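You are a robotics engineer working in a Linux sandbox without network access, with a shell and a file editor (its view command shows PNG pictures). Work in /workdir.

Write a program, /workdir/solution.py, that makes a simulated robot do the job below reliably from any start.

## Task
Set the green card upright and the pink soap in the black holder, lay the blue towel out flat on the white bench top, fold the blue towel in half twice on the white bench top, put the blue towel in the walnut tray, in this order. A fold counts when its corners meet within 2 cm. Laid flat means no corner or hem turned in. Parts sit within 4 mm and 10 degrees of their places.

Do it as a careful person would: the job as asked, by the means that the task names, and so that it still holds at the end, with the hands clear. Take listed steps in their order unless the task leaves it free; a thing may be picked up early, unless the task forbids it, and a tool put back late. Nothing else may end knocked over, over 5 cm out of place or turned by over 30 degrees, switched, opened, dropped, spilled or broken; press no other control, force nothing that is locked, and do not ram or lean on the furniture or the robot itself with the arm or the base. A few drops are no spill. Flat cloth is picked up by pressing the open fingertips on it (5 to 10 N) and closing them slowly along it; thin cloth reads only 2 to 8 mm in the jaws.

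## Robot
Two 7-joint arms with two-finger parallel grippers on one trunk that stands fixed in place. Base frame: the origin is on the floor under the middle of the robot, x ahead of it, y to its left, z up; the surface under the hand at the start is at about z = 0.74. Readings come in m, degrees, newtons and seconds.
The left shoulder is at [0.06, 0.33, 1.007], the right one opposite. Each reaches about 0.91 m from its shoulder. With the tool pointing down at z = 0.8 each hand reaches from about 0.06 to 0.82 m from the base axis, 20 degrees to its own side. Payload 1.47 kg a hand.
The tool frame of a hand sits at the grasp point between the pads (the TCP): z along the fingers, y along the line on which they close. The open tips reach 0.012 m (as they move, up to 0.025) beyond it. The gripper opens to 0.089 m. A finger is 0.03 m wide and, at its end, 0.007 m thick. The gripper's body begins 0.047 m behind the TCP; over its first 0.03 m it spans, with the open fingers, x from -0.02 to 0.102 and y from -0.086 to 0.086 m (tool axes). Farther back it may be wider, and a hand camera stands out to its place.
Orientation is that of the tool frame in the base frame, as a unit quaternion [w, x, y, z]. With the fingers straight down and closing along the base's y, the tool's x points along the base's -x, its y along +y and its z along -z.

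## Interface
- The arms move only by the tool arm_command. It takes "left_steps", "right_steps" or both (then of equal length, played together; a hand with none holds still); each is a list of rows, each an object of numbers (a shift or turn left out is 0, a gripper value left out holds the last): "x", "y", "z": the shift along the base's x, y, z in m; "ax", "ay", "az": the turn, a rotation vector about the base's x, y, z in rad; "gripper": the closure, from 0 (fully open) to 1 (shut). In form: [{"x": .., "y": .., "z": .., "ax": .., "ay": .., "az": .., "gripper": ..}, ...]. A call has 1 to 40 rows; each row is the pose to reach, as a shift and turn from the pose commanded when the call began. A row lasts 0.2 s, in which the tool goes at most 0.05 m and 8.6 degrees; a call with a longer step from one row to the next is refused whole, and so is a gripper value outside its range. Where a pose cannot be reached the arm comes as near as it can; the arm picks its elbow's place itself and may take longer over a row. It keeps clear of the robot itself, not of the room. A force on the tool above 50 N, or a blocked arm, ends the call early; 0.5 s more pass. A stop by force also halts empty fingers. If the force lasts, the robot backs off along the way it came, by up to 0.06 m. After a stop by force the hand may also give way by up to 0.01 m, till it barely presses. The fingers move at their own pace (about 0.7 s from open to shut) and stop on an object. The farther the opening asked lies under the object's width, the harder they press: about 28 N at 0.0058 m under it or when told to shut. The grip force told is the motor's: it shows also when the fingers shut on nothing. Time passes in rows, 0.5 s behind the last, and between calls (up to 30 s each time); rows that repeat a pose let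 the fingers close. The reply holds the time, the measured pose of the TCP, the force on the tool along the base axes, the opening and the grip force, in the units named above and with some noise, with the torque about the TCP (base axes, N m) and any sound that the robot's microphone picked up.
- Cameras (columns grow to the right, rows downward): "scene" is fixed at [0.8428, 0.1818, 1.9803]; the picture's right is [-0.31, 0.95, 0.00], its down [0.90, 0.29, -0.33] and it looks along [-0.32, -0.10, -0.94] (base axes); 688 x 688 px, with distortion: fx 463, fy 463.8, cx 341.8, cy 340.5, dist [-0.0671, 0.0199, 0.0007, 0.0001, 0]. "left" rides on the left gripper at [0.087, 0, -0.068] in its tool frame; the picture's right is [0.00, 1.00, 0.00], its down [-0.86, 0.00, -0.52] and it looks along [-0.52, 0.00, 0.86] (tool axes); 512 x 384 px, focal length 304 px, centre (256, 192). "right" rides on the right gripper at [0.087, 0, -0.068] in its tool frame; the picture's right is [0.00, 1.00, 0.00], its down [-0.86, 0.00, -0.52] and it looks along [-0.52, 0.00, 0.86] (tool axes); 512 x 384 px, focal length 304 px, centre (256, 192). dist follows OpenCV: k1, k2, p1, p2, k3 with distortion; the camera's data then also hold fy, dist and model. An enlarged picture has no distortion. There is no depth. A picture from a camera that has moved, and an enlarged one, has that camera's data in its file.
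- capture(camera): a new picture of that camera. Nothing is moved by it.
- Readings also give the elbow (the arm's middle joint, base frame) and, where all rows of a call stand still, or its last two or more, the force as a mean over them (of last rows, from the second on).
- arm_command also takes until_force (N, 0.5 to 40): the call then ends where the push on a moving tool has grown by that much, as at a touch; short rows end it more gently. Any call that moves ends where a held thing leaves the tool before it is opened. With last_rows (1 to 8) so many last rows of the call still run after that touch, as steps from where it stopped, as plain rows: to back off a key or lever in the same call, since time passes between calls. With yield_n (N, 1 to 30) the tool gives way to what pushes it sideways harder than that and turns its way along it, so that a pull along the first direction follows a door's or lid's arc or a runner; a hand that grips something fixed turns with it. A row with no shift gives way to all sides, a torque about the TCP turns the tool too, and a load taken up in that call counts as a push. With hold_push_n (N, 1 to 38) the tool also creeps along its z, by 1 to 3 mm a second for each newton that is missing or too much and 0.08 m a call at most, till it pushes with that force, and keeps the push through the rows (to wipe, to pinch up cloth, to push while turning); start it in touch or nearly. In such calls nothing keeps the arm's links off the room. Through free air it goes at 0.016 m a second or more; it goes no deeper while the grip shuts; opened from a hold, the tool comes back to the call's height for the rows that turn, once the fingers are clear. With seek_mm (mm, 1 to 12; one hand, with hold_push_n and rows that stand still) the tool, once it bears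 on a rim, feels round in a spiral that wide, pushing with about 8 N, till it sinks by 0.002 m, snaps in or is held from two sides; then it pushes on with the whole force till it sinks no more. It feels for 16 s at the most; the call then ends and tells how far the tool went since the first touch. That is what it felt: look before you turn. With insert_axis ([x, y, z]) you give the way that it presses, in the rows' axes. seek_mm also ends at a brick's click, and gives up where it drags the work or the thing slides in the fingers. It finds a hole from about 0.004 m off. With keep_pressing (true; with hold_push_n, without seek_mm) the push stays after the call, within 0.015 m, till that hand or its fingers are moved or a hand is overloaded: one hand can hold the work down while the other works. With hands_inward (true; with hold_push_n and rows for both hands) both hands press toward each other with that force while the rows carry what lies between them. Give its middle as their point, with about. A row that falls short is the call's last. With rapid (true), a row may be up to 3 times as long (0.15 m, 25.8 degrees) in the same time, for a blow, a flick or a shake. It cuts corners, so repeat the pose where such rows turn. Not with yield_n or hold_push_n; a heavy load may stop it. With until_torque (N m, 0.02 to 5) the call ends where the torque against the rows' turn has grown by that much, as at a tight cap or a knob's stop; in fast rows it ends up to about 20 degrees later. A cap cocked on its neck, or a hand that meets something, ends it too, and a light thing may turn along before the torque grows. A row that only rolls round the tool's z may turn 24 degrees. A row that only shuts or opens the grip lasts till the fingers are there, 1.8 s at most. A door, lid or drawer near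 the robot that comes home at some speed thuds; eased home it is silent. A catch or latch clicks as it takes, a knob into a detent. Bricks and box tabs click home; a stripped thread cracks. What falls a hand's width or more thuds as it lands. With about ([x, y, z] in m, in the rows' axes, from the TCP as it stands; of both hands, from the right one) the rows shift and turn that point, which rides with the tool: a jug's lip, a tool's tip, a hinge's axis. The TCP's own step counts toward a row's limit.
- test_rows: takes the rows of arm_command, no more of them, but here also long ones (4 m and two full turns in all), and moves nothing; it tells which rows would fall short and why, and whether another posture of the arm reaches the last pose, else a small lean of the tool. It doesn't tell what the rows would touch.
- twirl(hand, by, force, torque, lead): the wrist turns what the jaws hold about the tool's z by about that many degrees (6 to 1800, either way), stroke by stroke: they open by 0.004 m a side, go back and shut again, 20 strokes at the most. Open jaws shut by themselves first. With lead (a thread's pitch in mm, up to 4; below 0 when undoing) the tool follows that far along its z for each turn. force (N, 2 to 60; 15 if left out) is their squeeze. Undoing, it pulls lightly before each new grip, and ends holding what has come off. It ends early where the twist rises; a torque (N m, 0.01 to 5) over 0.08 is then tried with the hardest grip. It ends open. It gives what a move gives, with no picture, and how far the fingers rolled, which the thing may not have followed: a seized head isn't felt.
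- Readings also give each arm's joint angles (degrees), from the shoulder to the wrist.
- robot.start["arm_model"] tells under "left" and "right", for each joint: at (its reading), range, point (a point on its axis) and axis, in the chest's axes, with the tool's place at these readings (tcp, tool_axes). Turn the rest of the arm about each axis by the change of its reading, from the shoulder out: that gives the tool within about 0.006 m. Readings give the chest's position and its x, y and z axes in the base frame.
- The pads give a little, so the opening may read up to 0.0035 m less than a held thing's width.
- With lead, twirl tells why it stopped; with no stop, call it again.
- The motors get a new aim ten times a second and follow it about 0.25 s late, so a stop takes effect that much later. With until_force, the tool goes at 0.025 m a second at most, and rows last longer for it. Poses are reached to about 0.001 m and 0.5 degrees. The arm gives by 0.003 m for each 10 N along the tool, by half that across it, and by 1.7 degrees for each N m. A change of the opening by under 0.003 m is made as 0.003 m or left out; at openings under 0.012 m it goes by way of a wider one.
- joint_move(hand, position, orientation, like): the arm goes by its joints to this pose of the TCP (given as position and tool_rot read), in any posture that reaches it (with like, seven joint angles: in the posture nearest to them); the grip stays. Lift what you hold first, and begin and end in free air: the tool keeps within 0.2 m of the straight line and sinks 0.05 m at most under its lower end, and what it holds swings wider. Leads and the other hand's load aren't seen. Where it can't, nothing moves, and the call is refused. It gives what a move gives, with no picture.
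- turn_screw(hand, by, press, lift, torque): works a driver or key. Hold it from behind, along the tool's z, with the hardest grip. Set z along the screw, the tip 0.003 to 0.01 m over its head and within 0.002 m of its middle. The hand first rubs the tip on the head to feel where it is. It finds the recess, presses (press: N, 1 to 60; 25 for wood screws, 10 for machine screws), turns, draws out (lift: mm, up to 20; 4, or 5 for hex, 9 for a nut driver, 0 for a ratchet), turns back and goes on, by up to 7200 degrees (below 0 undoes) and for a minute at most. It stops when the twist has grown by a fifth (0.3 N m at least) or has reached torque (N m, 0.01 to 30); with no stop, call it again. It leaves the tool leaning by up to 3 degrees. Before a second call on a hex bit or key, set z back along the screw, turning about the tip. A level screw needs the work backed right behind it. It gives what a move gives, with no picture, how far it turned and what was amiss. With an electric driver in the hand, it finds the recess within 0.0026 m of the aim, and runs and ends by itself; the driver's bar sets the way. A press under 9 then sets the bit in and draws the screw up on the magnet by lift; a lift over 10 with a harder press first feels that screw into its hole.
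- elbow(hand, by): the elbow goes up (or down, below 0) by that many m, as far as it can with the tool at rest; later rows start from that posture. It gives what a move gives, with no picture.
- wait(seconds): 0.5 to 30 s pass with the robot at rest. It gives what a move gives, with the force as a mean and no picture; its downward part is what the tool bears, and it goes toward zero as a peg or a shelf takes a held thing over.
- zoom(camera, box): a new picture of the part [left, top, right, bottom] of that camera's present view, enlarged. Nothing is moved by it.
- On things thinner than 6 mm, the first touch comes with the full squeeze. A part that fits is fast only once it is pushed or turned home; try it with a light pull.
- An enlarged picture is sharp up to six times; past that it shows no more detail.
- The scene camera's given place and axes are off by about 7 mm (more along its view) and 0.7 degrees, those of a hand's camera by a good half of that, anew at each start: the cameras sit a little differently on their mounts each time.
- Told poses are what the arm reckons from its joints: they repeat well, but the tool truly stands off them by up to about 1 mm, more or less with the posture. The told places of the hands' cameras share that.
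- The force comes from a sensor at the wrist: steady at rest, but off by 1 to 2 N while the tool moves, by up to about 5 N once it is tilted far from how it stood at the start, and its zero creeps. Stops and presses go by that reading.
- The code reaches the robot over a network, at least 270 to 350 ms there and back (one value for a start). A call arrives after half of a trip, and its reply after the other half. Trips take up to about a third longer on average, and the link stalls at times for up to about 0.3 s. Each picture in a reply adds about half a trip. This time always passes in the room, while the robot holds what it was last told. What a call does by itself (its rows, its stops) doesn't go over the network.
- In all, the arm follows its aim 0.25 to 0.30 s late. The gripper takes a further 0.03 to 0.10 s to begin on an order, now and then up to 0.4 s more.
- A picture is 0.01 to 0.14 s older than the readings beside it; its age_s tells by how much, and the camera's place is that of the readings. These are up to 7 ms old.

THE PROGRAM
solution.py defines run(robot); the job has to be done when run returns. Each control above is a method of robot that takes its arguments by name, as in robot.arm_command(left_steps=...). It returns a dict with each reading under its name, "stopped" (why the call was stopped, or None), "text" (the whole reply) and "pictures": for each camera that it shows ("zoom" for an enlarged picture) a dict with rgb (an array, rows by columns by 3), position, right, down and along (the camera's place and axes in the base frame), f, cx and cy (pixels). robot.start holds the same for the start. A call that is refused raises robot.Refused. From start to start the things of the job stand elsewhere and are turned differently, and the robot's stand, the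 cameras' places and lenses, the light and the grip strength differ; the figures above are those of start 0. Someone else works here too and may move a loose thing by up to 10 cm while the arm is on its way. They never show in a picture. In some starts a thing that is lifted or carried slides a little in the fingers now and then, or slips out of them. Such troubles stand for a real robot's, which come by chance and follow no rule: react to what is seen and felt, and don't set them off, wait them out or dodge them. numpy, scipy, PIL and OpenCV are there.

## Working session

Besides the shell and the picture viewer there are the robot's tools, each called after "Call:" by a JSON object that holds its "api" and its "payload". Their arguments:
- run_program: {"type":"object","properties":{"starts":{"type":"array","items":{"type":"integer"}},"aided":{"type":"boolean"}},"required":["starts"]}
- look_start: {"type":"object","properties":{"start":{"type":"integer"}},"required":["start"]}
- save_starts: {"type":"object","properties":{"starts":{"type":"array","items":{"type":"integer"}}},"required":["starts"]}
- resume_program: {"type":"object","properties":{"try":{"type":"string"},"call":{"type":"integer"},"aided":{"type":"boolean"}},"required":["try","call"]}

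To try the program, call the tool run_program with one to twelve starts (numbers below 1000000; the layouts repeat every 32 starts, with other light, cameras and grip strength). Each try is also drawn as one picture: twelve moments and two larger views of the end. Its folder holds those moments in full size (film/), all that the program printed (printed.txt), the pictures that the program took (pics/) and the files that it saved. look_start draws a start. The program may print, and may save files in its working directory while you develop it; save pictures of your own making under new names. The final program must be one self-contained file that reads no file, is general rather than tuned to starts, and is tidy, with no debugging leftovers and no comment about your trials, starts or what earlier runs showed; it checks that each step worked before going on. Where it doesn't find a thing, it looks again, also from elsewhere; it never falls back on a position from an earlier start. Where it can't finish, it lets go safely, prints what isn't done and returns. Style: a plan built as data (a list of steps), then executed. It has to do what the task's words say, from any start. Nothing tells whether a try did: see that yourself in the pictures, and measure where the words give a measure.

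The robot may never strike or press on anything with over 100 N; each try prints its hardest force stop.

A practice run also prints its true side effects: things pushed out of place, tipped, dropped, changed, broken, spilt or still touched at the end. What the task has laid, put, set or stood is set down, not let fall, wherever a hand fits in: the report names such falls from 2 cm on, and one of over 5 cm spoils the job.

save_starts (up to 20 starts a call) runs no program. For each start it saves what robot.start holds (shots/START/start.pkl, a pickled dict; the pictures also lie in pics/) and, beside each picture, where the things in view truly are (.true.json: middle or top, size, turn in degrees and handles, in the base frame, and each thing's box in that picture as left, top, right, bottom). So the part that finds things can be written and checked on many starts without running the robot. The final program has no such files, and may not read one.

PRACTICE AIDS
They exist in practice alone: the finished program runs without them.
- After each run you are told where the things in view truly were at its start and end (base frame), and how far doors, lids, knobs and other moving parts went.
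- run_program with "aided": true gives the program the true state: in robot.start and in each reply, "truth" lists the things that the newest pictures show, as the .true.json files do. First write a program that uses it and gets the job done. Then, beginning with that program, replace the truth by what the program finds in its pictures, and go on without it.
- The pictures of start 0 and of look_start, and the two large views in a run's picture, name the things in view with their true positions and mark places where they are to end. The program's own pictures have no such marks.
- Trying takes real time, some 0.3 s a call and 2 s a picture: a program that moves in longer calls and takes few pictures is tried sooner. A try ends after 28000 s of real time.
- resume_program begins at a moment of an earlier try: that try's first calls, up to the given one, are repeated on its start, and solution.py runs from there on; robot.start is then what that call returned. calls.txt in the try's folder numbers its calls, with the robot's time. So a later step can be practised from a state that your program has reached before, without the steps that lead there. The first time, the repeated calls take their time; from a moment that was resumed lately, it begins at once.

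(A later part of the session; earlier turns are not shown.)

```bash
cd /workdir; cat src/g_parts.py
```

```text
# ---------------------------------------------------------------- the card and the soap

class Part:
    """A thing that goes into the holder, and how it is handled."""

    def __init__(self, shape, seat, sink, leeway, grasp_height, turns, spare):
        self.shape, self.seat, self.sink, self.leeway = shape, seat, sink, leeway
        self.grasp_height, self.turns, self.spare = grasp_height, turns, spare

    def width(self, turn_by):
        return self.shape.size[0 if turn_by % 180 else 1]


CARD_PART = Part(CARD, Holder.SLOT, sink=0.014, leeway=(0.0025, 0.004, 0.004), grasp_height=0.039, turns=(0, 180), spare=0.02)
SOAP_PART = Part(SOAP, Holder.RECESS, sink=0.0055, leeway=(0.004, 0.007, 0.006), grasp_height=0.0035,
                 turns=(90, 270, 0, 180), spare=0.013)


class Fitter:
    """Sets parts into the holder."""

    def __init__(self, station):
        self.station, self.rig, self.eyes = station, station.rig, station.eyes
        self.trued, self.depth_error = set(), 0.0
        self.taken_from, self.off_middle = None, 0.0

    def choose_hand(self, part):
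        if self.station.held:
            return next(iter(self.station.held))
        places = np.array([self.station.where(shape).origin[:2] for shape in (part.shape, HOLDER)])
        reaches = {h: np.linalg.norm(places - self.rig.chain[h].shoulder[:2], axis=1) for h in HANDS}
        return min(HANDS, key=lambda h: np.abs(reaches[h] - np.clip(reaches[h], 0.28, 0.69)).max())

    def awkwardness(self, hand, pose, opening, obstacles):
        roll = abs(self.rig.roll(hand, pose))
        return roll / 180 + 5 * (roll > 170) + 1000 * max(0.0, 0.006 - pose.clearance(obstacles, opening))

    def grasp(self, hand, part, frame):
        """The best pose in which to take a part, and by how much it is turned against the part."""
        obstacles = self.station.obstacles([part.shape]) if part.shape is SOAP else []
        options = []
        for turn_by in part.turns:
            opening = part.width(turn_by) + part.spare
            pose = Pose(frame.outward(UP * part.grasp_height), frame.yaw + turn_by, opening=opening)
            pose = self.rig.leaning(hand, pose)
            uneven = opening * abs(pose.axes[2, 1])
            cost = self.awkwardness(hand, pose, opening, obstacles) + 2 * (turn_by not in part.turns[:2]) + 500 * uneven
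            options.append((cost, turn_by, pose.but(UP * max(0.0, uneven / 2 - 0.003), opening=opening)))
        return min(options, key=lambda option: option[:2])[1:]

    def take(self, hand, part, lift=0.03):
        """Grips and lifts a part. Returns whether this grasp will do for setting it in."""
        def hover(frame):
            height = max(frame.origin[2] + part.shape.size[2] + 0.03, TOP + 0.09)
            return self.grasp(hand, part, frame)[1].but(z=height, opening=0.075)

        frame = self.station.home_in(hand, part.shape, hover)
        turn_by, pose = self.grasp(hand, part, frame)
        above = pose.but(z=frame.origin[2] + part.shape.size[2] + 0.008, opening=pose.opening)
        self.rig.go({hand: self.rig.route(hand, above.but(z=self.rig.position(hand)[2], opening=pose.opening), 0) + [above]}, 0.12)
        if self.rig.move({hand: [pose]}, 0.025, until_force=6):
            raise Trouble(f"the fingers met something beside the {part.shape.name}")
        self.rig.play({hand: [pose.but(opening=part.width(turn_by) + gap) for gap in (0.009, 0.005)]
                       + [pose.but(opening=max(0.0, part.width(turn_by) - 0.008))] * 3})
        upright = Pose(UP * (pose.position[2] - frame.origin[2]), turn_by,
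                       (pose.lean @ direction(pose.heading)) * direction(turn_by))
        self.station.held[hand], self.depth_error = (part.shape, upright.tool.inverse()), 0.0
        self.taken_from = part, frame
        self.measure_grip(hand, part)
        if part.shape is SOAP:
            self.depth_error = self.station.held[hand][1].origin[2] - upright.tool.inverse().origin[2]
            self.station.held[hand] = part.shape, upright.tool.inverse()
        self.rig.go({hand: [self.rig.leaning(hand, pose.but(UP * lift))]}, 0.06)
        del self.station.things[part.shape]
        return turn_by in part.turns[:2]

    def lose(self, hand, part):
        """Opens the empty fingers and takes them up."""
        del self.station.held[hand]
        self.station.things.pop(part.shape, None)
        self.rig.grip({hand: part.width(0) + part.spare})
        self.rig.rise([hand], TOP + 0.11)
        raise Trouble(f"the {part.shape.name} is not in the hand")

    def measure_grip(self, hand, part):
        """Sees anew how a part sits between the fingers."""
        if self.rig.opening(hand) < min(part.shape.size[:2]) - 0.005:
            self.lose(hand, part)
        tool = self.rig.tool(hand)
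        expected = tool @ self.station.held[hand][1]
        view = self.eyes.look(hand, part.shape.corners(expected, 0.012))
        if part.shape is SOAP:
            view.clear[:] = 1
        frame, share = part.shape.fit(view, expected, part.shape.colour(view), (0.004, 0.004, 0.002, 0.02, 0.02, 0.005))
        log('in hand', share, (tool.inverse() @ frame).origin * 1000, np.degrees(turn_vector(expected.axes.T @ frame.axes)))  # DEV
        if not np.any(part.shape.colour(view) > 0.5):
            self.lose(hand, part)
        if share < 0.3:
            raise Trouble(f"the {part.shape.name} does not sit well in the hand")
        self.station.held[hand] = part.shape, Frame(-UP * self.depth_error, np.eye(3)) @ tool.inverse() @ frame

    def holding_at(self, hand, frame):
        """The pose of the hand that puts the held part there."""
        return Pose.of(frame @ self.station.held[hand][1].inverse())

    def seat(self, hand, part, holder):
        """The held part's frame in its seat, the way round that suits the hand."""
        def cost(frame):
            pose = self.holding_at(hand, frame)
            return self.awkwardness(hand, pose, 0.0, []) + 2 * (part.shape is SOAP and direction(pose.heading) @ holder.axes[:2, 1] > 0)

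        return min((holder @ Frame.level(part.seat, yaw) for yaw in (0, 180)), key=cost)

    def press(self, hand, pose, force):
        """Goes slowly to just under a pose, or till the push has grown by that force. Returns how far above the pose it ends."""
        self.rig.move({hand: [pose.but(UP * -0.002)]}, 0.008, until_force=force)
        log('lowered', force, (self.rig.position(hand) - pose.position) * 1000, self.rig.force(hand), str(self.rig.state['stopped'])[:20])  # DEV
        return self.rig.position(hand)[2] - pose.position[2]

    def lower(self, hand, pose, height):
        """Lowers a held part, gently from that height above a pose on. Returns how far above the pose it ends."""
        now, start = self.rig.pose(hand), pose.but(UP * height)
        top = max(now.position[2], start.position[2])
        self.rig.go({hand: [now.but(z=top), start.but(z=top), start, start]}, 0.08)
        self.rig.go({hand: [start]})
        return self.press(hand, pose, 3.5)

    def insert_card(self, hand, seat):
        """Feels for the slot with one corner of the tilted card, then rights the card into it. Returns whether it went home."""
        def pose(end, y, z, tilt=8.0):
            corner = np.array([end * CARD.size[0] / 2, 0.0, 0.0])
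            pivot = Frame(corner + (0.0, y, z), turn((0.0, math.radians(end * tilt), 0.0)))
            return self.holding_at(hand, seat @ pivot @ Frame.level(-corner, 0))

        def strain(end):
            return self.rig.chain[hand].overreach(pose(end, 0.0, 0.0).position, pose(end, 0.0, 0.0).lean)

        near, sink = np.sign(self.station.held[hand][1].axes[0, 0]), CARD_PART.sink
        end = min((near, -near), key=strain)
        rim = sink + self.lower(hand, pose(end, 0.005, sink - 0.002), 0.02) - 0.002
        for y in 0.0008 * np.array([0, 1, -1, 2, -2, 3, -3, 4, -4]):
            if self.lower(hand, pose(end, y, rim - 0.005), 0.008) < 0.001:
                return any(self.press(hand, pose(end, y, rim - sink, 0.0), force) < 0.003 for force in (3.5, 9.0))
        return False

    def insert_soap(self, hand, seat):
        """Tries round the seat; where the soap's rounded edge is already past the rim, a push takes it home. Returns whether."""
        for offset in [(0, 0), (1, 0), (-1, 0), (0, 1), (0, -1), (1, 1), (-1, -1), (1, -1), (-1, 1)]:
            pose = self.holding_at(hand, seat @ Frame.level(at_height(offset, 0.0) * 0.0016, 0))
            left = self.lower(hand, pose, SOAP_PART.sink + 0.004)
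            if left < 0.002 or left < SOAP_PART.sink and self.press(hand, pose, 10.0) < 0.003:
                return True
        return False

    def release(self, hand, part, frame):
        pose, width = self.rig.pose(hand), self.rig.opening(hand)
        self.rig.play({hand: [pose.but(opening=width + share * part.spare) for share in (0.3, 0.6, 1.0, 1.0)]})
        del self.station.held[hand]
        self.station.things[part.shape] = frame
        self.rig.go({hand: [self.rig.leaning(hand, pose.but(z=TOP + 0.11))]}, 0.12)

    def set_down(self, hand, part, frame):
        pose = self.holding_at(hand, frame)
        self.rig.travel({hand: pose.but(UP * 0.03)}, TOP + 0.13)
        self.lower(hand, pose, part.sink + 0.001)
        self.release(hand, part, frame)

    def set_aside(self, hand, part):
        """Puts a held part down where the hand can take it from any side."""
        yaw = (self.rig.tool(hand) @ self.station.held[hand][1]).yaw
        self.set_down(hand, part, Frame.level(at_height(self.station.free_spots(hand, 0.1)[0], TOP), yaw))

    def put_back(self):
        """Returns a part that is still in a hand to where it was taken."""
        for hand in list(self.station.held):
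            self.set_down(hand, *self.taken_from)

    def true_up(self, hand):
        """Corrects the hand camera's distance from the fingertips by what two opposite views of the holder disagree in."""
        line = unit(Eyes.FINGERTIPS.mean(0) - self.eyes.mount[hand].origin)
        for _ in range(3):
            places, drifts = [], []
            for roll in (-80, 80) if self.rig.roll(hand, self.rig.pose(hand)) < 0 else (80, -80):
                def hover(at):
                    heading = self.rig.chain[hand].azimuth(at.origin) + roll
                    return self.rig.leaning(hand, Pose(at_height(at.origin, TOP + 0.11), heading, opening=MAX_OPENING))

                places.append(self.station.home_in(hand, HOLDER, hover).outward(Holder.RECESS))
                ray, shift = places[-1] - self.station.last_view.position, self.rig.tool(hand).axes @ line
                drifts.append(shift - ray * shift[2] / ray[2])
            gap, drift = places[1] - places[0], drifts[0] - drifts[1]
            distance = gap @ drift / (drift @ drift)
            log('true up', distance * 1000, (distance * drift - gap) * 1000)  # DEV
            if abs(distance) < 0.012 and np.linalg.norm(distance * drift - gap) < 0.004:
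                self.eyes.offset[hand] = self.eyes.offset[hand] + distance * line
                self.trued.add(hand)
                return

    def slide_card(self, hand):
        """Shifts the card along the slot by as much as it was seen to be off."""
        seat = self.station.things[HOLDER] @ Frame.level(Holder.SLOT, 0)
        error, self.off_middle = self.off_middle * seat.axes[:, 0], 0.0
        self.take(hand, CARD_PART, lift=0.004)
        self.lower(hand, self.rig.pose(hand).but(-error - UP * 0.004), 0.004)
        self.release(hand, CARD_PART, seat)

    def place(self, part):
        if any(load is not part.shape for load, _ in self.station.held.values()):
            self.put_back()
        hand = self.choose_hand(part)
        if hand not in self.station.held:
            if hand not in self.trued:
                self.true_up(hand)
            if part.shape is CARD and self.in_holder(part):
                return self.slide_card(hand)
            if not self.take(hand, part):
                self.set_aside(hand, part)
                self.take(hand, part)
        insert = self.insert_card if part.shape is CARD else self.insert_soap
        for _ in range(2):
            holder = self.station.home_in(hand, HOLDER, lambda at: self.holding_at(hand, self.seat(hand, part, at)).but(z=TOP + 0.1))
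            self.measure_grip(hand, part)
            dev_parts(self, hand, part, holder)  # DEV
            seat = self.seat(hand, part, holder)
            if insert(hand, seat):
                return self.release(hand, part, seat)
            self.rig.go({hand: [self.rig.pose(hand).but(z=TOP + 0.1)]}, 0.08)
        raise Trouble(f"the {part.shape.name} does not go into the holder")

    def in_holder(self, part):
        return self.station.level(part.shape) == TOP + part.seat[2]

    def seated(self, part):
        """Whether a hand's camera shows the part in its seat."""
        station, hand = self.station, self.choose_hand(part)
        if station.held or not self.in_holder(part):
            return False

        def hover(holder):
            poses = [Pose(at_height(holder.outward(part.seat), TOP + 0.125), holder.yaw + turn_by, opening=MAX_OPENING)
                     for turn_by in (-90, -65, -115)]
            return self.rig.leaning(hand, next(p for p in poses if abs(self.rig.roll(hand, p)) < 168))

        seat = station.home_in(hand, HOLDER, hover) @ Frame.level(part.seat, 0)
        view = self.eyes.look(hand, part.shape.corners(seat, 0.02))
        shape, play = (SLOTTED_CARD, 0.02) if part.shape is CARD else (SUNK_SOAP, 0.003)
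        frame, share = shape.fit(view, seat, shape.colour(view), (0.01, 0.003, 0.002, play, 0.03, 0.1))
        middle = seat.inward(frame.outward(UP * shape.bounds[1, 2] / 2)) - UP * shape.bounds[1, 2] / 2
        log('seated', part.shape.name, share, middle * 1000, frame.tilt, wrap(frame.yaw - seat.yaw))  # DEV
        if share < 0.5:
            del station.things[part.shape]
            return False
        station.things[part.shape] = Frame.level(at_height(frame.origin, seat.origin[2]), frame.yaw)
        self.off_middle = middle[0]
        return np.all(np.abs(middle) < part.leeway) and frame.tilt < 7.5 and abs(wrap(frame.yaw - seat.yaw)) < 7
```

```bash
cd /workdir; cat src/a_base.py src/b_rig.py
```

```text
import math
from copy import copy
from functools import cached_property, partial
from itertools import cycle, permutations, product, takewhile
from typing import Callable, NamedTuple

import cv2
import numpy as np
from scipy import ndimage
from scipy.spatial import KDTree, distance_matrix
from scipy.spatial.transform import Rotation

HANDS = ("left", "right")
UP = np.array([0.0, 0.0, 1.0])
MAX_OPENING = 0.089
TIPS = 0.025
TOP = 0.74


# ---------------------------------------------------------------- geometry

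def other(hand):
    return HANDS[1 - HANDS.index(hand)]


def unit(v):
    v = np.asarray(v, float)
    return v / max(np.linalg.norm(v), 1e-12)


def wrap(angle, period=360.0):
    return (angle + period / 2) % period - period / 2


def direction(angle):
    return np.array([math.cos(math.radians(angle)), math.sin(math.radians(angle))])


def angle_of(v):
    return math.degrees(math.atan2(v[1], v[0]))


def across(v):
    return np.array([-v[1], v[0]])


def at_height(xy, z):
    return np.array([xy[0], xy[1], z], float)


def turn(vector):
    return cv2.Rodrigues(np.asarray(vector, float))[0]


def turn_vector(matrix):
    return Rotation.from_matrix(matrix).as_rotvec()


def tool_axes(heading, lean=(0.0, 0.0)):
    """Fingers down with the camera side towards `heading`, then the tips swung along `lean` (degrees)."""
    x = at_height(direction(heading), 0.0)
    upright = np.column_stack([x, np.cross(-UP, x), -UP])
    return turn(np.radians([lean[1], -lean[0], 0.0])) @ upright


def tip_reach(opening):
    """How far the fingertips stand beyond the tool point."""
    return TIPS - 0.013 * (opening / MAX_OPENING) ** 2


def box_corners(box):
    return np.array(list(product(*np.transpose(box))))


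class Frame:
    """A place with three axes."""

    def __init__(self, origin, axes):
        self.origin, self.axes = np.array(origin, float), np.array(axes, float)

    @classmethod
    def level(cls, origin, yaw):
        return cls(origin, turn(UP * math.radians(yaw)))

    @property
    def yaw(self):
        return angle_of(self.axes[:, 0])

    @property
    def tilt(self):
        return math.degrees(math.acos(min(1.0, abs(self.axes[2, 2]))))

    def outward(self, points):
        return np.asarray(points, float) @ self.axes.T + self.origin

    def inward(self, points):
        return (np.asarray(points, float) - self.origin) @ self.axes

    def inverse(self):
        return Frame(self.inward(np.zeros(3)), self.axes.T)

    def __matmul__(self, other):
        return Frame(self.outward(other.origin), self.axes @ other.axes)


class Chain:
    """Kinematics of one arm."""

    def __init__(self, model, chest, chest_axes):
        frame = np.array(chest_axes, float).T
        self.zero = np.radians(model["at"])
        self.limits = np.radians(model["range"])
        self.points = np.array(model["point"]) @ frame.T + chest
        self.axes = np.array([unit(frame @ a) for a in model["axis"]])
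        self.tcp = frame @ model["tcp"] + chest
        self.tool = Rotation.from_matrix(frame @ np.array(model["tool_axes"]).T).as_matrix()
        self.shoulder = self.points[0]
        self.spin = np.sign(self.axes[0][2])

    def forward(self, q):
        rot, shift = np.eye(3), np.zeros(3)
        points, axes = np.empty((7, 3)), np.empty((7, 3))
        for i in range(7):
            points[i], axes[i] = rot @ self.points[i] + shift, rot @ self.axes[i]
            step = turn(axes[i] * (q[i] - self.zero[i]))
            rot, shift = step @ rot, step @ (shift - points[i]) + points[i]
        return rot @ self.tcp + shift, rot @ self.tool, points, axes

    def azimuth(self, position):
        return angle_of(np.asarray(position)[:2] - self.shoulder[:2])

    def overreach(self, tips, leans):
        """By how much fingertips at a place are too far for the arm, or too near, with each of these leans of the fingers."""
        leans = np.radians(leans)
        size = np.linalg.norm(leans, axis=-1, keepdims=True)
        offset = tips - self.shoulder
        along = np.concatenate([leans * np.sinc(size / np.pi), -np.cos(size)], -1) @ offset
        wrist = np.hypot(along - 0.272, np.sqrt(offset @ offset - along ** 2) - 0.076)
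        return np.abs(wrist - np.clip(wrist, 0.21, 0.625))

    def solve(self, position, axes, seed=None):
        """Elbow-up joint angles for a pose, or None."""
        if seed is None:
            azimuth = self.azimuth(position)
            roll = self.spin * wrap(azimuth - angle_of(axes[:, 0]))
            seed = np.radians([self.spin * azimuth, 20.0, 0.0, 100.0, 0.0, 80.0, roll])
        q = np.array(seed, float)
        for _ in range(40):
            tcp, tool, points, joint_axes = self.forward(q)
            error = np.r_[position - tcp, 0.3 * cv2.Rodrigues(axes @ tool.T)[0].ravel(), -0.02 * q[2]]
            if np.linalg.norm(error[:6]) < 3e-4 and abs(q[2]) < 0.02:
                return q
            jacobian = np.vstack([np.cross(joint_axes, tcp - points).T, 0.3 * joint_axes.T, 0.02 * np.eye(7)[2]])
            step = np.linalg.solve(jacobian.T @ jacobian + 1e-5 * np.eye(7), jacobian.T @ error)
            q = np.clip(q + step * min(1.0, 0.4 / np.abs(step).max()), self.limits[:, 0] + 0.05, self.limits[:, 1] - 0.05)
            q[3] = max(q[3], math.radians(32.0))
        return None


# ---------------------------------------------------------------- the robot

class Trouble(Exception):
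    """A step did not go as planned."""


class Pose:
    """A hand's place: where its shut fingertips are, the heading of its camera side, the fingers' lean, the opening."""

    BALLS = np.array([(0.0, 0.0, 0.0, 0.03), (0.0, -0.03, -0.05, 0.03), (0.0, 0.03, -0.05, 0.03), (0.085, 0.0, -0.07, 0.03),
                      (0.0, 0.0, -0.1, 0.05), (0.0, 0.0, -0.17, 0.055), (0.0, 0.0, -0.24, 0.06)])

    def __init__(self, position, heading, lean=(0.0, 0.0), opening=None):
        self.position = np.array(position, float)
        self.heading = float(heading)
        self.lean = np.array(lean, float)
        self.opening = opening

    @classmethod
    def of(cls, tool):
        fingers = tool.axes[:, 2]
        lean = unit(fingers[:2]) * math.degrees(math.atan2(np.linalg.norm(fingers[:2]), -fingers[2]))
        upright = turn(np.radians([-lean[1], lean[0], 0.0])) @ tool.axes
        return cls(tool.origin + TIPS * fingers, angle_of(upright[:, 0]), lean)

    @cached_property
    def axes(self):
        return tool_axes(self.heading, self.lean)

    @property
    def tcp(self):
        return self.position - TIPS * self.axes[:, 2]

    @property
    def tool(self):
        return Frame(self.tcp, self.axes)

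    def but(self, shift=(0.0, 0.0, 0.0), z=None, **changes):
        fields = dict(position=self.position, heading=self.heading, lean=self.lean, opening=None)
        fields.update(changes)
        pose = Pose(**fields)
        pose.position += shift
        if z is not None:
            pose.position[2] = z
        return pose

    def clearance(self, points, opening):
        """The least distance from the hand, with its camera, to these points."""
        if not len(points):
            return 1.0
        local, half = self.tool.inward(points), opening / 2
        local[:, 1] = np.abs(local[:, 1])
        parts = np.array([[(-0.016, 0.0, -0.03), (0.016, half + 0.012, tip_reach(opening))],
                          [(-0.02, 0.0, -0.2), (0.02, half + 0.042, -0.022)],
                          [(-0.04, 0.0, -0.2), (0.105, 0.045, -0.047)]])
        outside = np.maximum(parts[:, :1] - local, local - parts[:, 1:])
        return float((np.linalg.norm(np.maximum(outside, 0), axis=2) + np.minimum(outside.max(2), 0)).min())


class Rig:
    """The robot's calls, with its newest readings."""

    def __init__(self, robot):
        self.robot = robot
        self.state, self.loads = dict(robot.start), {}
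        chest = np.array(self.state["chest position"], float)
        self.chain = {h: Chain(robot.start["arm_model"][h], chest, self.state["chest axes"]) for h in HANDS}

    def call(self, control, **arguments):
        reply = getattr(self.robot, control)(**arguments)
        self.state.update(reply)
        return reply

    def tool(self, hand):
        w, x, y, z = self.state[hand + "_tool_rot"]
        return Frame(self.state[hand + "_position"], Rotation.from_quat([x, y, z, w]).as_matrix())

    def pose(self, hand):
        return Pose.of(self.tool(hand))

    def position(self, hand):
        return self.pose(hand).position

    def opening(self, hand):
        return self.state[hand + "_opening"]

    def force(self, hand):
        return np.array(self.state[hand + "_ft_force"], float)

    def joints(self, hand):
        return np.array(self.state[hand + "_joint angles"], float)

    def solids(self, hand):
        """Sets of points whose hulls hold the arm's links, the hand and its camera."""
        joints, tool = self.chain[hand].forward(np.radians(self.joints(hand)))[2], self.tool(hand)
        ball = 0.068 * np.array([unit(way) for way in product((-1, 0, 1), repeat=3)])
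        line = [joints[0], joints[3], joints[4], joints[5], joints[6], tool.outward(UP * -0.14)]
        links = [np.vstack([a + ball, b + ball]) for a, b in zip(line, line[1:])]
        parts = [[(-0.02, -0.03, -0.05), (0.02, 0.03, TIPS)], [(-0.04, -0.065, -0.14), (0.04, 0.065, -0.03)],
                 [(0.0, -0.025, -0.1), (0.115, 0.025, -0.045)]]
        return links + [tool.outward(box_corners(part)) for part in parts]

    def roll(self, hand, pose):
        """The wrist's turn away from its middle."""
        return wrap(pose.heading - self.chain[hand].azimuth(pose.position))

    def leaning(self, hand, pose, line=None):
        """The pose with the fingers swung out or in, along `line` if given, as far as the arm needs to reach it."""
        outward = unit((pose.position - self.chain[hand].shoulder)[:2])
        way = outward if line is None else line * np.copysign(1.0, line @ outward)
        leans = pose.lean + np.outer(sorted(range(55, -26, -1), key=abs), way)
        return pose.but(lean=leans[np.argmin(self.chain[hand].overreach(pose.position, leans))], opening=pose.opening)

    def gap(self, poses, forearms=True):
        """The room between the arms, with these hands at these poses and any other where it is."""
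        balls = []
        for hand, chain in self.chain.items():
            pose = poses.get(hand) or self.pose(hand)
            balls.append(np.column_stack([pose.tool.outward(Pose.BALLS[:, :3]), Pose.BALLS[:, 3]]))
            joints = chain.solve(pose.tcp, pose.axes) if forearms else None
            if joints is not None:
                elbow, wrist = chain.forward(joints)[2][[3, 5]]
                balls[-1] = np.vstack([balls[-1], np.insert(np.linspace(elbow, wrist, 8), 3, 0.06, axis=1)])
        return (distance_matrix(balls[0][:, :3], balls[1][:, :3]) - balls[0][:, 3:] - balls[1][:, 3]).min()

    def between(self, hand, a, b, share):
        """The pose part way from a to b, with the wrist turning the way that its range allows."""
        chain = self.chain[hand]
        sweep = wrap(chain.azimuth(b.position) - chain.azimuth(a.position)) + self.roll(hand, b) - self.roll(hand, a)
        return Pose(a.position + share * (b.position - a.position), a.heading + share * sweep,
                    a.lean + share * (b.lean - a.lean), b.opening)

    def sample(self, paths, speed):
        """Poses one row apart along the hands' paths."""
        last = {h: self.pose(h) for h in paths}
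        rows = {h: [] for h in paths}
        for leg in range(max(len(p) for p in paths.values())):
            goals = {h: p[min(leg, len(p) - 1)] for h, p in paths.items()}
            count = 1
            for h, goal in goals.items():
                half = self.between(h, last[h], goal, 0.5)
                spin = 2 * math.hypot(half.heading - last[h].heading, np.linalg.norm(half.lean - last[h].lean))
                shift = np.linalg.norm(goal.position - last[h].position) + TIPS * math.radians(spin) * 0.5
                count = max(count, math.ceil(shift / min(0.2 * speed, 0.045)), math.ceil(spin / 7.5))
            for h, goal in goals.items():
                rows[h] += [self.between(h, last[h], goal, (i + 1) / count) for i in range(count)]
            last = goals
        return rows

    @staticmethod
    def row(pose, tool):
        values = np.r_[pose.tcp - tool.origin, turn_vector(pose.axes @ tool.axes.T)]
        row = dict(zip(("x", "y", "z", "ax", "ay", "az"), values.tolist()))
        if pose.opening is not None:
            row["gripper"] = float(np.clip(1.0 - pose.opening / MAX_OPENING, 0.0, 1.0))
        return row

    def miss(self, hand, pose):
        """How far the hand is from a pose, in rows."""
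        tool = self.tool(hand)
        spin = np.degrees(np.linalg.norm(turn_vector(pose.axes @ tool.axes.T)))
        return max(np.linalg.norm(pose.tcp - tool.origin) / 0.05, spin / 8.6)

    def play(self, rows, **options):
        """Sends poses as rows, in as few calls as may be. Returns why the arms stopped, or None."""
        rows = {h: list(poses) for h, poses in rows.items()}
        while all(rows.values()):
            gap = max(self.miss(h, poses[0]) for h, poses in rows.items())
            if gap > 1.8:
                return "an arm fell short"
            steps = {}
            for h, poses in rows.items():
                if gap > 0.98:
                    poses.insert(0, self.between(h, self.pose(h), poses[0], 0.5))
                tool = self.tool(h)
                near = takewhile(lambda p: np.linalg.norm(turn_vector(p.axes @ tool.axes.T)) < 2.8, poses[:40])
                steps[h] = [self.row(pose, tool) for pose in near]
            count = min(len(s) for s in steps.values())
            reply = self.call("arm_command", **{h + "_steps": s[:count] for h, s in steps.items()}, **options)
            if reply["stopped"]:
                for hand in rows:
                    if f"({hand} hand): the held thing left" in reply["stopped"]:
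                        self.loads.pop(hand, None)
                return reply["stopped"]
            rows = {h: poses[count:] for h, poses in rows.items()}
        return None

    def move(self, paths, speed=0.235, **options):
        rows = self.sample(paths, speed)
        room = min(self.gap(dict(zip(rows, poses)), False) for poses in zip(*rows.values()))
        if room < min(0.005, self.gap({}, False) - 0.002):
            return "the hands would meet"
        return self.play(rows, **options)

    def go(self, paths, speed=0.235):
        """A move that has to arrive."""
        stopped = self.move(paths, speed)
        if stopped or any(self.miss(h, path[-1]) > 0.4 for h, path in paths.items()):
            raise Trouble(stopped or "an arm fell short")

    def route(self, hand, goal, height):
        """Up to a safe height, over, and down to the goal."""
        start, goal = self.pose(hand), self.leaning(hand, goal)
        if np.linalg.norm((goal.position - start.position)[:2]) < 0.012 and abs(wrap(goal.heading - start.heading)) < 6:
            return [goal] * 3
        return [self.leaning(hand, start.but(z=max(height, start.position[2]))),
                self.leaning(hand, goal.but(z=max(height, goal.position[2]), opening=goal.opening)), goal]

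    def travel(self, goals, height=TOP + 0.13):
        self.go({h: self.route(h, goal, height) for h, goal in goals.items()})

    def grip(self, openings):
        self.play({h: [self.pose(h).but(opening=opening)] for h, opening in openings.items()})

    def rise(self, hands, z, speed=0.18):
        low = [h for h in hands if self.position(h)[2] < z - 0.005]
        if low:
            self.play(self.sample({h: [self.leaning(h, self.pose(h).but(z=z))] for h in low}, speed))

    def raise_elbows(self, hands):
        for hand in hands:
            if abs(np.sin(np.radians(self.joints(hand)[1:3])).prod()) > 0.22:
                self.call("elbow", hand=hand, by=0.3)

    def unwind(self, hand, pose):
        """Goes to a pose by the joints, ending with the elbow up."""
        self.rise([hand], TOP + 0.18)
        if self.position(hand)[2] < TOP + 0.14:
            raise Trouble(f"the {hand} hand cannot rise")
        joints = self.chain[hand].solve(pose.tcp, pose.axes)
        x, y, z, w = Rotation.from_matrix(pose.axes).as_quat().tolist()
        try:
            self.call("joint_move", hand=hand, position=pose.tcp.tolist(), orientation=[w, x, y, z],
                      like=np.degrees(joints).tolist())
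        except self.robot.Refused:
            self.move({hand: [pose]})
```

```bash
cd /workdir; cat src/f_station.py; sed -n 130,211p src/d_shape.py
```

```text
# ---------------------------------------------------------------- the workplace

class Station:
    """The robot at the bench, with what it knows of the things there."""

    LEVELS = {HOLDER: TOP, CARD: TOP + 0.008, SOAP: TOP, TRAY: TOP}

    def __init__(self, robot):
        self.rig = Rig(robot)
        self.eyes = Eyes(self.rig, robot.start["pictures"])
        self.bench = Bench(self.eyes.whole["scene"])
        self.things, self.held, self.pinching, self.gauged = {}, self.rig.loads, {}, set()
        self.last_view = self.sighted = None
        self.clutter = self.heap = np.zeros((0, 2))

    def rest(self, hand, back=0.0):
        """A pose that leaves the view free and keeps off the walls."""
        side = 1 if hand == "left" else -1
        y = float(np.clip(0.52 * side, self.bench.low[1] - 0.1, self.bench.high[1] - 0.02))
        position = np.array([0.30 - back if abs(y) > 0.48 else 0.34 - back / 2, y, 1.0 + back])
        busy = hand in self.held or hand in self.pinching
        return Pose(position, self.rig.chain[hand].azimuth(position), opening=None if busy else 0.04)

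    def park(self, hands=HANDS, back=0.0):
        goals = {h: self.rest(h, back) for h in hands if self.rig.miss(h, self.rest(h, back)) > 0.4}
        if goals:
            self.rig.move({h: self.rig.route(h, goal, TOP + 0.14)[::2] for h, goal in goals.items()})
        for hand, goal in goals.items():
            if self.rig.miss(hand, goal) > 0.4 or abs(self.rig.joints(hand)[2]) > 25 and goal.opening:
                self.rig.unwind(hand, goal)

    def prepare(self):
        """Parks the arms, looks the bench over and gauges the hand cameras."""
        for hand in HANDS:
            self.rig.unwind(hand, self.rest(hand))
        view = self.eyes.look("scene")
        self.bench = Bench(view)
        self.eyes.balance("scene", view, self.level_points(self.bench.low, self.bench.high))
        self.survey()
        for hand in sorted(set(HANDS) - self.gauged):
            self.gauge(hand)

    def ready(self):
        return len(self.gauged) == len(HANDS)

    @staticmethod
    def level_points(low, high, count=30):
        return np.array([(x, y, TOP) for x, y in product(*np.linspace(low, high, count).T)])

    def survey(self):
        """Finds the things, the towel and whatever else stands on the bench, with the scene camera."""
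        self.park()
        found, clutter, heap = {}, [], []
        for start in (0.0, 0.58):
            low = self.bench.low + [0.0, start]
            view = self.eyes.look("scene", self.level_points(low, low + [0.62, 0.81], 2))
            for shape in set(self.LEVELS) - {load for load, _ in self.held.values()}:
                frame = shape.find(view, self.level(shape), self.bench)
                if frame and (shape not in found or view.inside(view.project(shape.corners(frame))).all()):
                    found[shape] = frame
            grid = Grid(low, low + [0.69, 0.81], 0.006)
            cloth = grid.from_above(view, TOP + 0.01, blueness(view))[0] > 0.5
            cloth = ndimage.binary_opening(cloth, iterations=3)
            odd = np.maximum(darkness(view), np.hypot(view.red, view.blue) / 0.3).astype(np.float32)
            odd = (grid.from_above(view, TOP + 0.02, odd)[0] > 0.5) & ~ndimage.binary_dilation(cloth, iterations=3)
            clutter.append(grid.places(ndimage.binary_opening(ndimage.binary_closing(odd))))
            heap.append(grid.places(cloth))
        log('  survey', {s.name[-4:]: (f.origin[:2] * 1000).round().astype(int).tolist() for s, f in found.items()})  # DEV
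        self.things.update(found)
        self.clutter, self.heap = np.vstack(clutter), np.vstack(heap)
        if self.sighted and HOLDER in found:
            self.align(found[HOLDER], self.sighted)
        self.sighted = None
        self.clutter = self.clutter[self.bench.margin(self.clutter) > 0.03]
        for shape in set(self.things) - {CARD}:
            local = self.things[shape].inward(np.insert(self.clutter, 2, TOP, axis=1))[:, :2]
            self.clutter = self.clutter[np.any(np.abs(local) > shape.size[:2] / 2 + 0.022, axis=1)]

    def align(self, seen, measured):
        """Shifts the scene camera, and all that it told, so that it agrees with a hand camera."""
        shift = at_height(measured.origin - seen.origin, 0.0)
        if np.linalg.norm(self.eyes.offset["scene"] + shift) < 0.05:
            self.eyes.offset["scene"] = self.eyes.offset["scene"] + shift
            self.things = {shape: Frame(frame.origin + shift, frame.axes) for shape, frame in self.things.items()}
            self.bench.low, self.clutter, self.heap = (xy + shift[:2] for xy in (self.bench.low, self.clutter, self.heap))

    def obstacles(self, but=()):
        """Points on everything hard that stands on the bench."""
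        points = [shape.points(frame) for shape, frame in self.things.items() if shape not in but]
        return np.vstack(points + [np.insert(self.clutter, 2, TOP + z, axis=1) for z in (0.02, 0.07)])

    def free_spots(self, hand, room, but=()):
        """Places in easy reach with that much bare bench around them, the nearest to the hand first."""
        spots = self.level_points(self.bench.low, self.bench.high, 60)[:, :2]
        taken = np.vstack([self.obstacles(but)[:, :2], self.heap])
        space = np.minimum(KDTree(taken).query(spots)[0], self.bench.margin(spots))
        if TRAY in self.things:
            space[np.linalg.norm(spots - self.things[TRAY].origin[:2], axis=1) < 0.15] = 0.0
        reach = np.linalg.norm(spots - self.rig.chain[hand].shoulder[:2], axis=1)
        cost = 20 * np.maximum(room - space, 0) + 20 * np.maximum(np.abs(reach - 0.48) - 0.21, 0)
        return spots[np.argsort(cost + np.linalg.norm(spots - self.rig.position(hand)[:2], axis=1))]

    def gauge(self, hand):
        for attempt, spot in enumerate(self.free_spots(hand, 0.11)[:120:30]):
            heading = self.rig.chain[hand].azimuth(spot) + 40 * attempt
            pose = Pose(at_height(spot + 0.02 * direction(heading), TOP + 0.035), heading, opening=MAX_OPENING)
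            self.rig.travel({hand: self.rig.leaning(hand, pose)})
            view = self.eyes.look(hand)
            if self.eyes.gauge(hand, view):
                self.eyes.balance(hand, view, self.level_points(spot - 0.05, spot + 0.05))
                self.gauged.add(hand)
                return self.park([hand])
        raise Trouble(f"the {hand} camera does not see its fingertips")

    def level(self, shape):
        """The height on which a thing stands."""
        seats = {CARD: Holder.SLOT, SOAP: Holder.RECESS}
        if shape in seats and shape in self.things and HOLDER in self.things:
            if np.all(np.abs(self.things[HOLDER].inward(self.things[shape].origin)[:2]) < HOLDER.size[:2] / 2):
                return TOP + seats[shape][2]
        return self.LEVELS[shape]

    def sight(self, hand, shape):
        """Looks for a thing with a hand's camera, first closely and then widely."""
        last = self.things.get(shape)
        for part in [shape.corners(last, 0.03), None] if last else [None]:
            view = self.last_view = self.eyes.look(hand, part)
            if hand in self.held:
                load, grip = self.held[hand]
                view.hide(load.corners(self.rig.tool(hand) @ grip, 0.002))
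            frame = shape.find(view, self.level(shape), self.bench, last)
            if frame:
                return frame
        return None

    def search(self, shape):
        """Looks for a thing again: with the arms further back, then from above with each hand."""
        others = dict(self.things)
        others.pop(shape, None)
        for back in (0.0, 0.1):
            self.park(back=back)
            for low in self.level_points(self.bench.low, self.bench.low + [0.2, 0.9], 2)[:, :2].tolist() + [None]:
                part = None if low is None else self.level_points(low, np.add(low, 0.5), 2)
                frame = shape.find(self.eyes.look("scene", part), self.LEVELS[shape], self.bench)
                if frame:
                    self.things = {**others, shape: frame}
                    return
        self.things = others
        for y in np.linspace(self.bench.high[1] - 0.25, self.bench.low[1] + 0.25, 5):
            hand = "left" if y > 0 else "right"
            self.park([other(hand)])
            pose = Pose((self.bench.low[0] + 0.1, y, 1.05), 180.0 if y > 0 else -180.0)
            pose = pose.but(heading=self.rig.chain[hand].azimuth(pose.position) + 160 * np.sign(y))
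            self.rig.move({hand: self.rig.route(hand, self.rig.leaning(hand, pose), 1.0)})
            frame = self.sight(hand, shape)
            if frame:
                self.things[shape] = frame
                return
        raise Trouble(f"the {shape.name} is not to be seen")

    def look_again(self, shape):
        """Follows a thing that may have been moved."""
        last = self.where(shape)
        view = self.eyes.look("scene", shape.corners(last, 0.11))
        self.things[shape] = shape.find(view, self.level(shape), self.bench, last) or last
        log('  again', shape.name, ((self.things[shape].origin - last.origin) * 1000).round(), self.things[shape] is last)  # DEV

    def where(self, shape):
        if shape not in self.things:
            self.search(shape)
        return self.things[shape]

    def home_in(self, hand, shape, hover):
        """Hovers over a thing till the hand's camera finds it where it was expected."""
        for _ in range(6):
            expected = self.where(shape)
            self.park([other(hand)])
            self.rig.travel({hand: hover(expected)}, TOP + 0.15)
            frame = self.sight(hand, shape)
            if not frame:
                del self.things[shape]
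                continue
            if not self.eyes.offset["scene"].any():
                self.align(expected, frame)
            self.things[shape] = frame
            self.sighted = frame if shape is HOLDER else None
            swing = abs(wrap(frame.yaw - expected.yaw, shape.period))
            if np.linalg.norm(frame.origin - expected.origin) < 0.008 and swing < 4:
                return frame
        raise Trouble(f"the {shape.name} does not stay in view")
        """The thing's frame where it shows in the picture, standing on the level z, or None."""
        colour = self.colour(view)
        guesses = [Frame.level(at_height(last.origin, z), last.yaw)] if last else []
        best, best_share = None, self.enough
        for guess in guesses + list(self.guesses(view, colour, z, bench)):
            frame, share = self.fit(view, guess, colour)
            share *= self.likeness(view, frame, colour)
            if share > best_share and bench.margin(frame.origin) > 0.02:
                best, best_share = frame, share
        return best


class Hollow(Shape):
    """The floor of a hollow, as far as its rim lets it show."""

    REACHES = (0.009, 0.006, 0.003, 0.002)

    def outline(self, view, frame):
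        eye, found = frame.inward(view.position), []
        for axis, side in product((0, 1), (0, 1)):
            normal = (2 * side - 1) * np.eye(3)[axis]
            line = np.linspace(*self.bounds, 24)[3:-3]
            line[:, axis] = self.bounds[side, axis]
            line[:, 2] = self.bounds[int((eye - line[0]) @ normal > 0), 2]
            found += [np.r_[point, normal] for point in line]
        return np.hsplit(np.array(found), 2)


class Holder(Shape):
    """A dark plate with a slot between two bars, and a pale recess with a rim."""

    SLOT = np.array([0.0, 0.0322, 0.016])
    RECESS = np.array([0.0, -0.018, 0.016])
    FLOOR = Hollow("recess", [RECESS + [(-0.0286, -0.0186, 0.0), (0.0286, 0.0186, 0.006)]], None)
    REACHES = (0.008, 0.006, 0.004, 0.003, 0.002, 0.002)

    def fit(self, view, frame, image, freedom=Shape.LEVEL):
        frame, share = super().fit(view, frame, image, freedom)
        if share < self.enough or view.read(pinkness(view), frame.outward([self.RECESS]))[0] > 0.3:
            return frame, share
        closer, sharp = self.FLOOR.fit(view, frame, view.shade, freedom[:5] + (0.01,))
        return closer if sharp > np.clip(share, 0.45, 0.7) - 0.05 else frame, share

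    def in_recess(self, points):
        return np.all(np.abs(points[..., :2] - self.RECESS[:2]) < [0.028, 0.018], -1)

    def pattern(self, xy):
        """1 where the holder is dark from above, 0 in the recess and around it."""
        return (np.all(np.abs(xy) < self.size[:2] / 2, -1) & ~self.in_recess(xy)).astype(np.float32)

    def likeness(self, view, frame, colour):
        points = np.array(list(product(np.arange(-0.068, 0.07, 0.004), np.arange(-0.062, 0.064, 0.004), [self.RECESS[2]])))
        points, eye = points[view.read(view.clear, frame.outward(points)) > 0.99], frame.inward(view.position)
        if len(points) < 330:
            return 0.0
        pale = self.in_recess(points) & self.in_recess(points + (eye - points) * 0.006 / (eye[2] - self.RECESS[2]))
        dark = np.any([ray_hits(eye, points, box) for box in self.boxes], 0) & ~pale
        return min(1.0, np.corrcoef(dark, view.read(colour, frame.outward(points)))[0, 1] / 0.78) ** 3

    def guesses(self, view, colour, z, bench):
        grid = Grid(bench.low - 0.05, bench.high + 0.05, 0.003)
        laid, seen = grid.from_above(view, z + 0.018, np.where(view.clear, colour, np.float32(0.5)))
        laid = np.where(seen & (bench.margin(grid.places(seen | True)) > 0).reshape(grid.shape), laid, 0.2)
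        square = np.dstack(np.meshgrid(*[np.arange(-23, 24) * grid.cell] * 2))
        peaks = []
        for yaw in range(0, 360, 10):
            template = self.pattern(square @ turn(UP * math.radians(yaw))[:2, :2])
            match = cv2.matchTemplate(laid.astype(np.float32), template, cv2.TM_CCOEFF)
            match *= np.maximum(cv2.matchTemplate(laid.astype(np.float32), template, cv2.TM_CCOEFF_NORMED), 0)
            _, score, _, cell = cv2.minMaxLoc(match)
            peaks.append((score, yaw, cell))
        return [Frame.level(at_height(grid.place(np.add(cell, 23)), z), yaw) for _, yaw, cell in sorted(peaks)[-4:]]


HOLDER = Holder("black holder", [[(-0.052, -0.046, 0.0), (0.052, 0.046, 0.016)],
                                 [(-0.052, 0.0184, 0.0), (0.052, 0.046, 0.03)],
                                 [(-0.033, -0.041, 0.016), (0.033, 0.005, 0.022)]], darkness, period=360, enough=0.3)
CARD = Shape("green card", [[(-0.045, -0.001, 0.0), (0.045, 0.001, 0.07)]], greenness)
SLOTTED_CARD = Shape("green card", [[(-0.045, -0.001, 0.014), (0.045, 0.001, 0.07)]], greenness)
SUNK_SOAP = Shape("pink soap", [[(-0.0275, -0.0175, 0.002), (0.0275, 0.0175, 0.019)]], pinkness, rounding=0.003)
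SOAP = Shape("pink soap", [[(-0.0275, -0.0175, 0.0), (0.0275, 0.0175, 0.019)]], pinkness, rounding=0.003)
TRAY = Shape("walnut tray", [[(-0.155, -0.1125, 0.0), (0.155, 0.1125, 0.024)]], brownness, enough=0.3)
```

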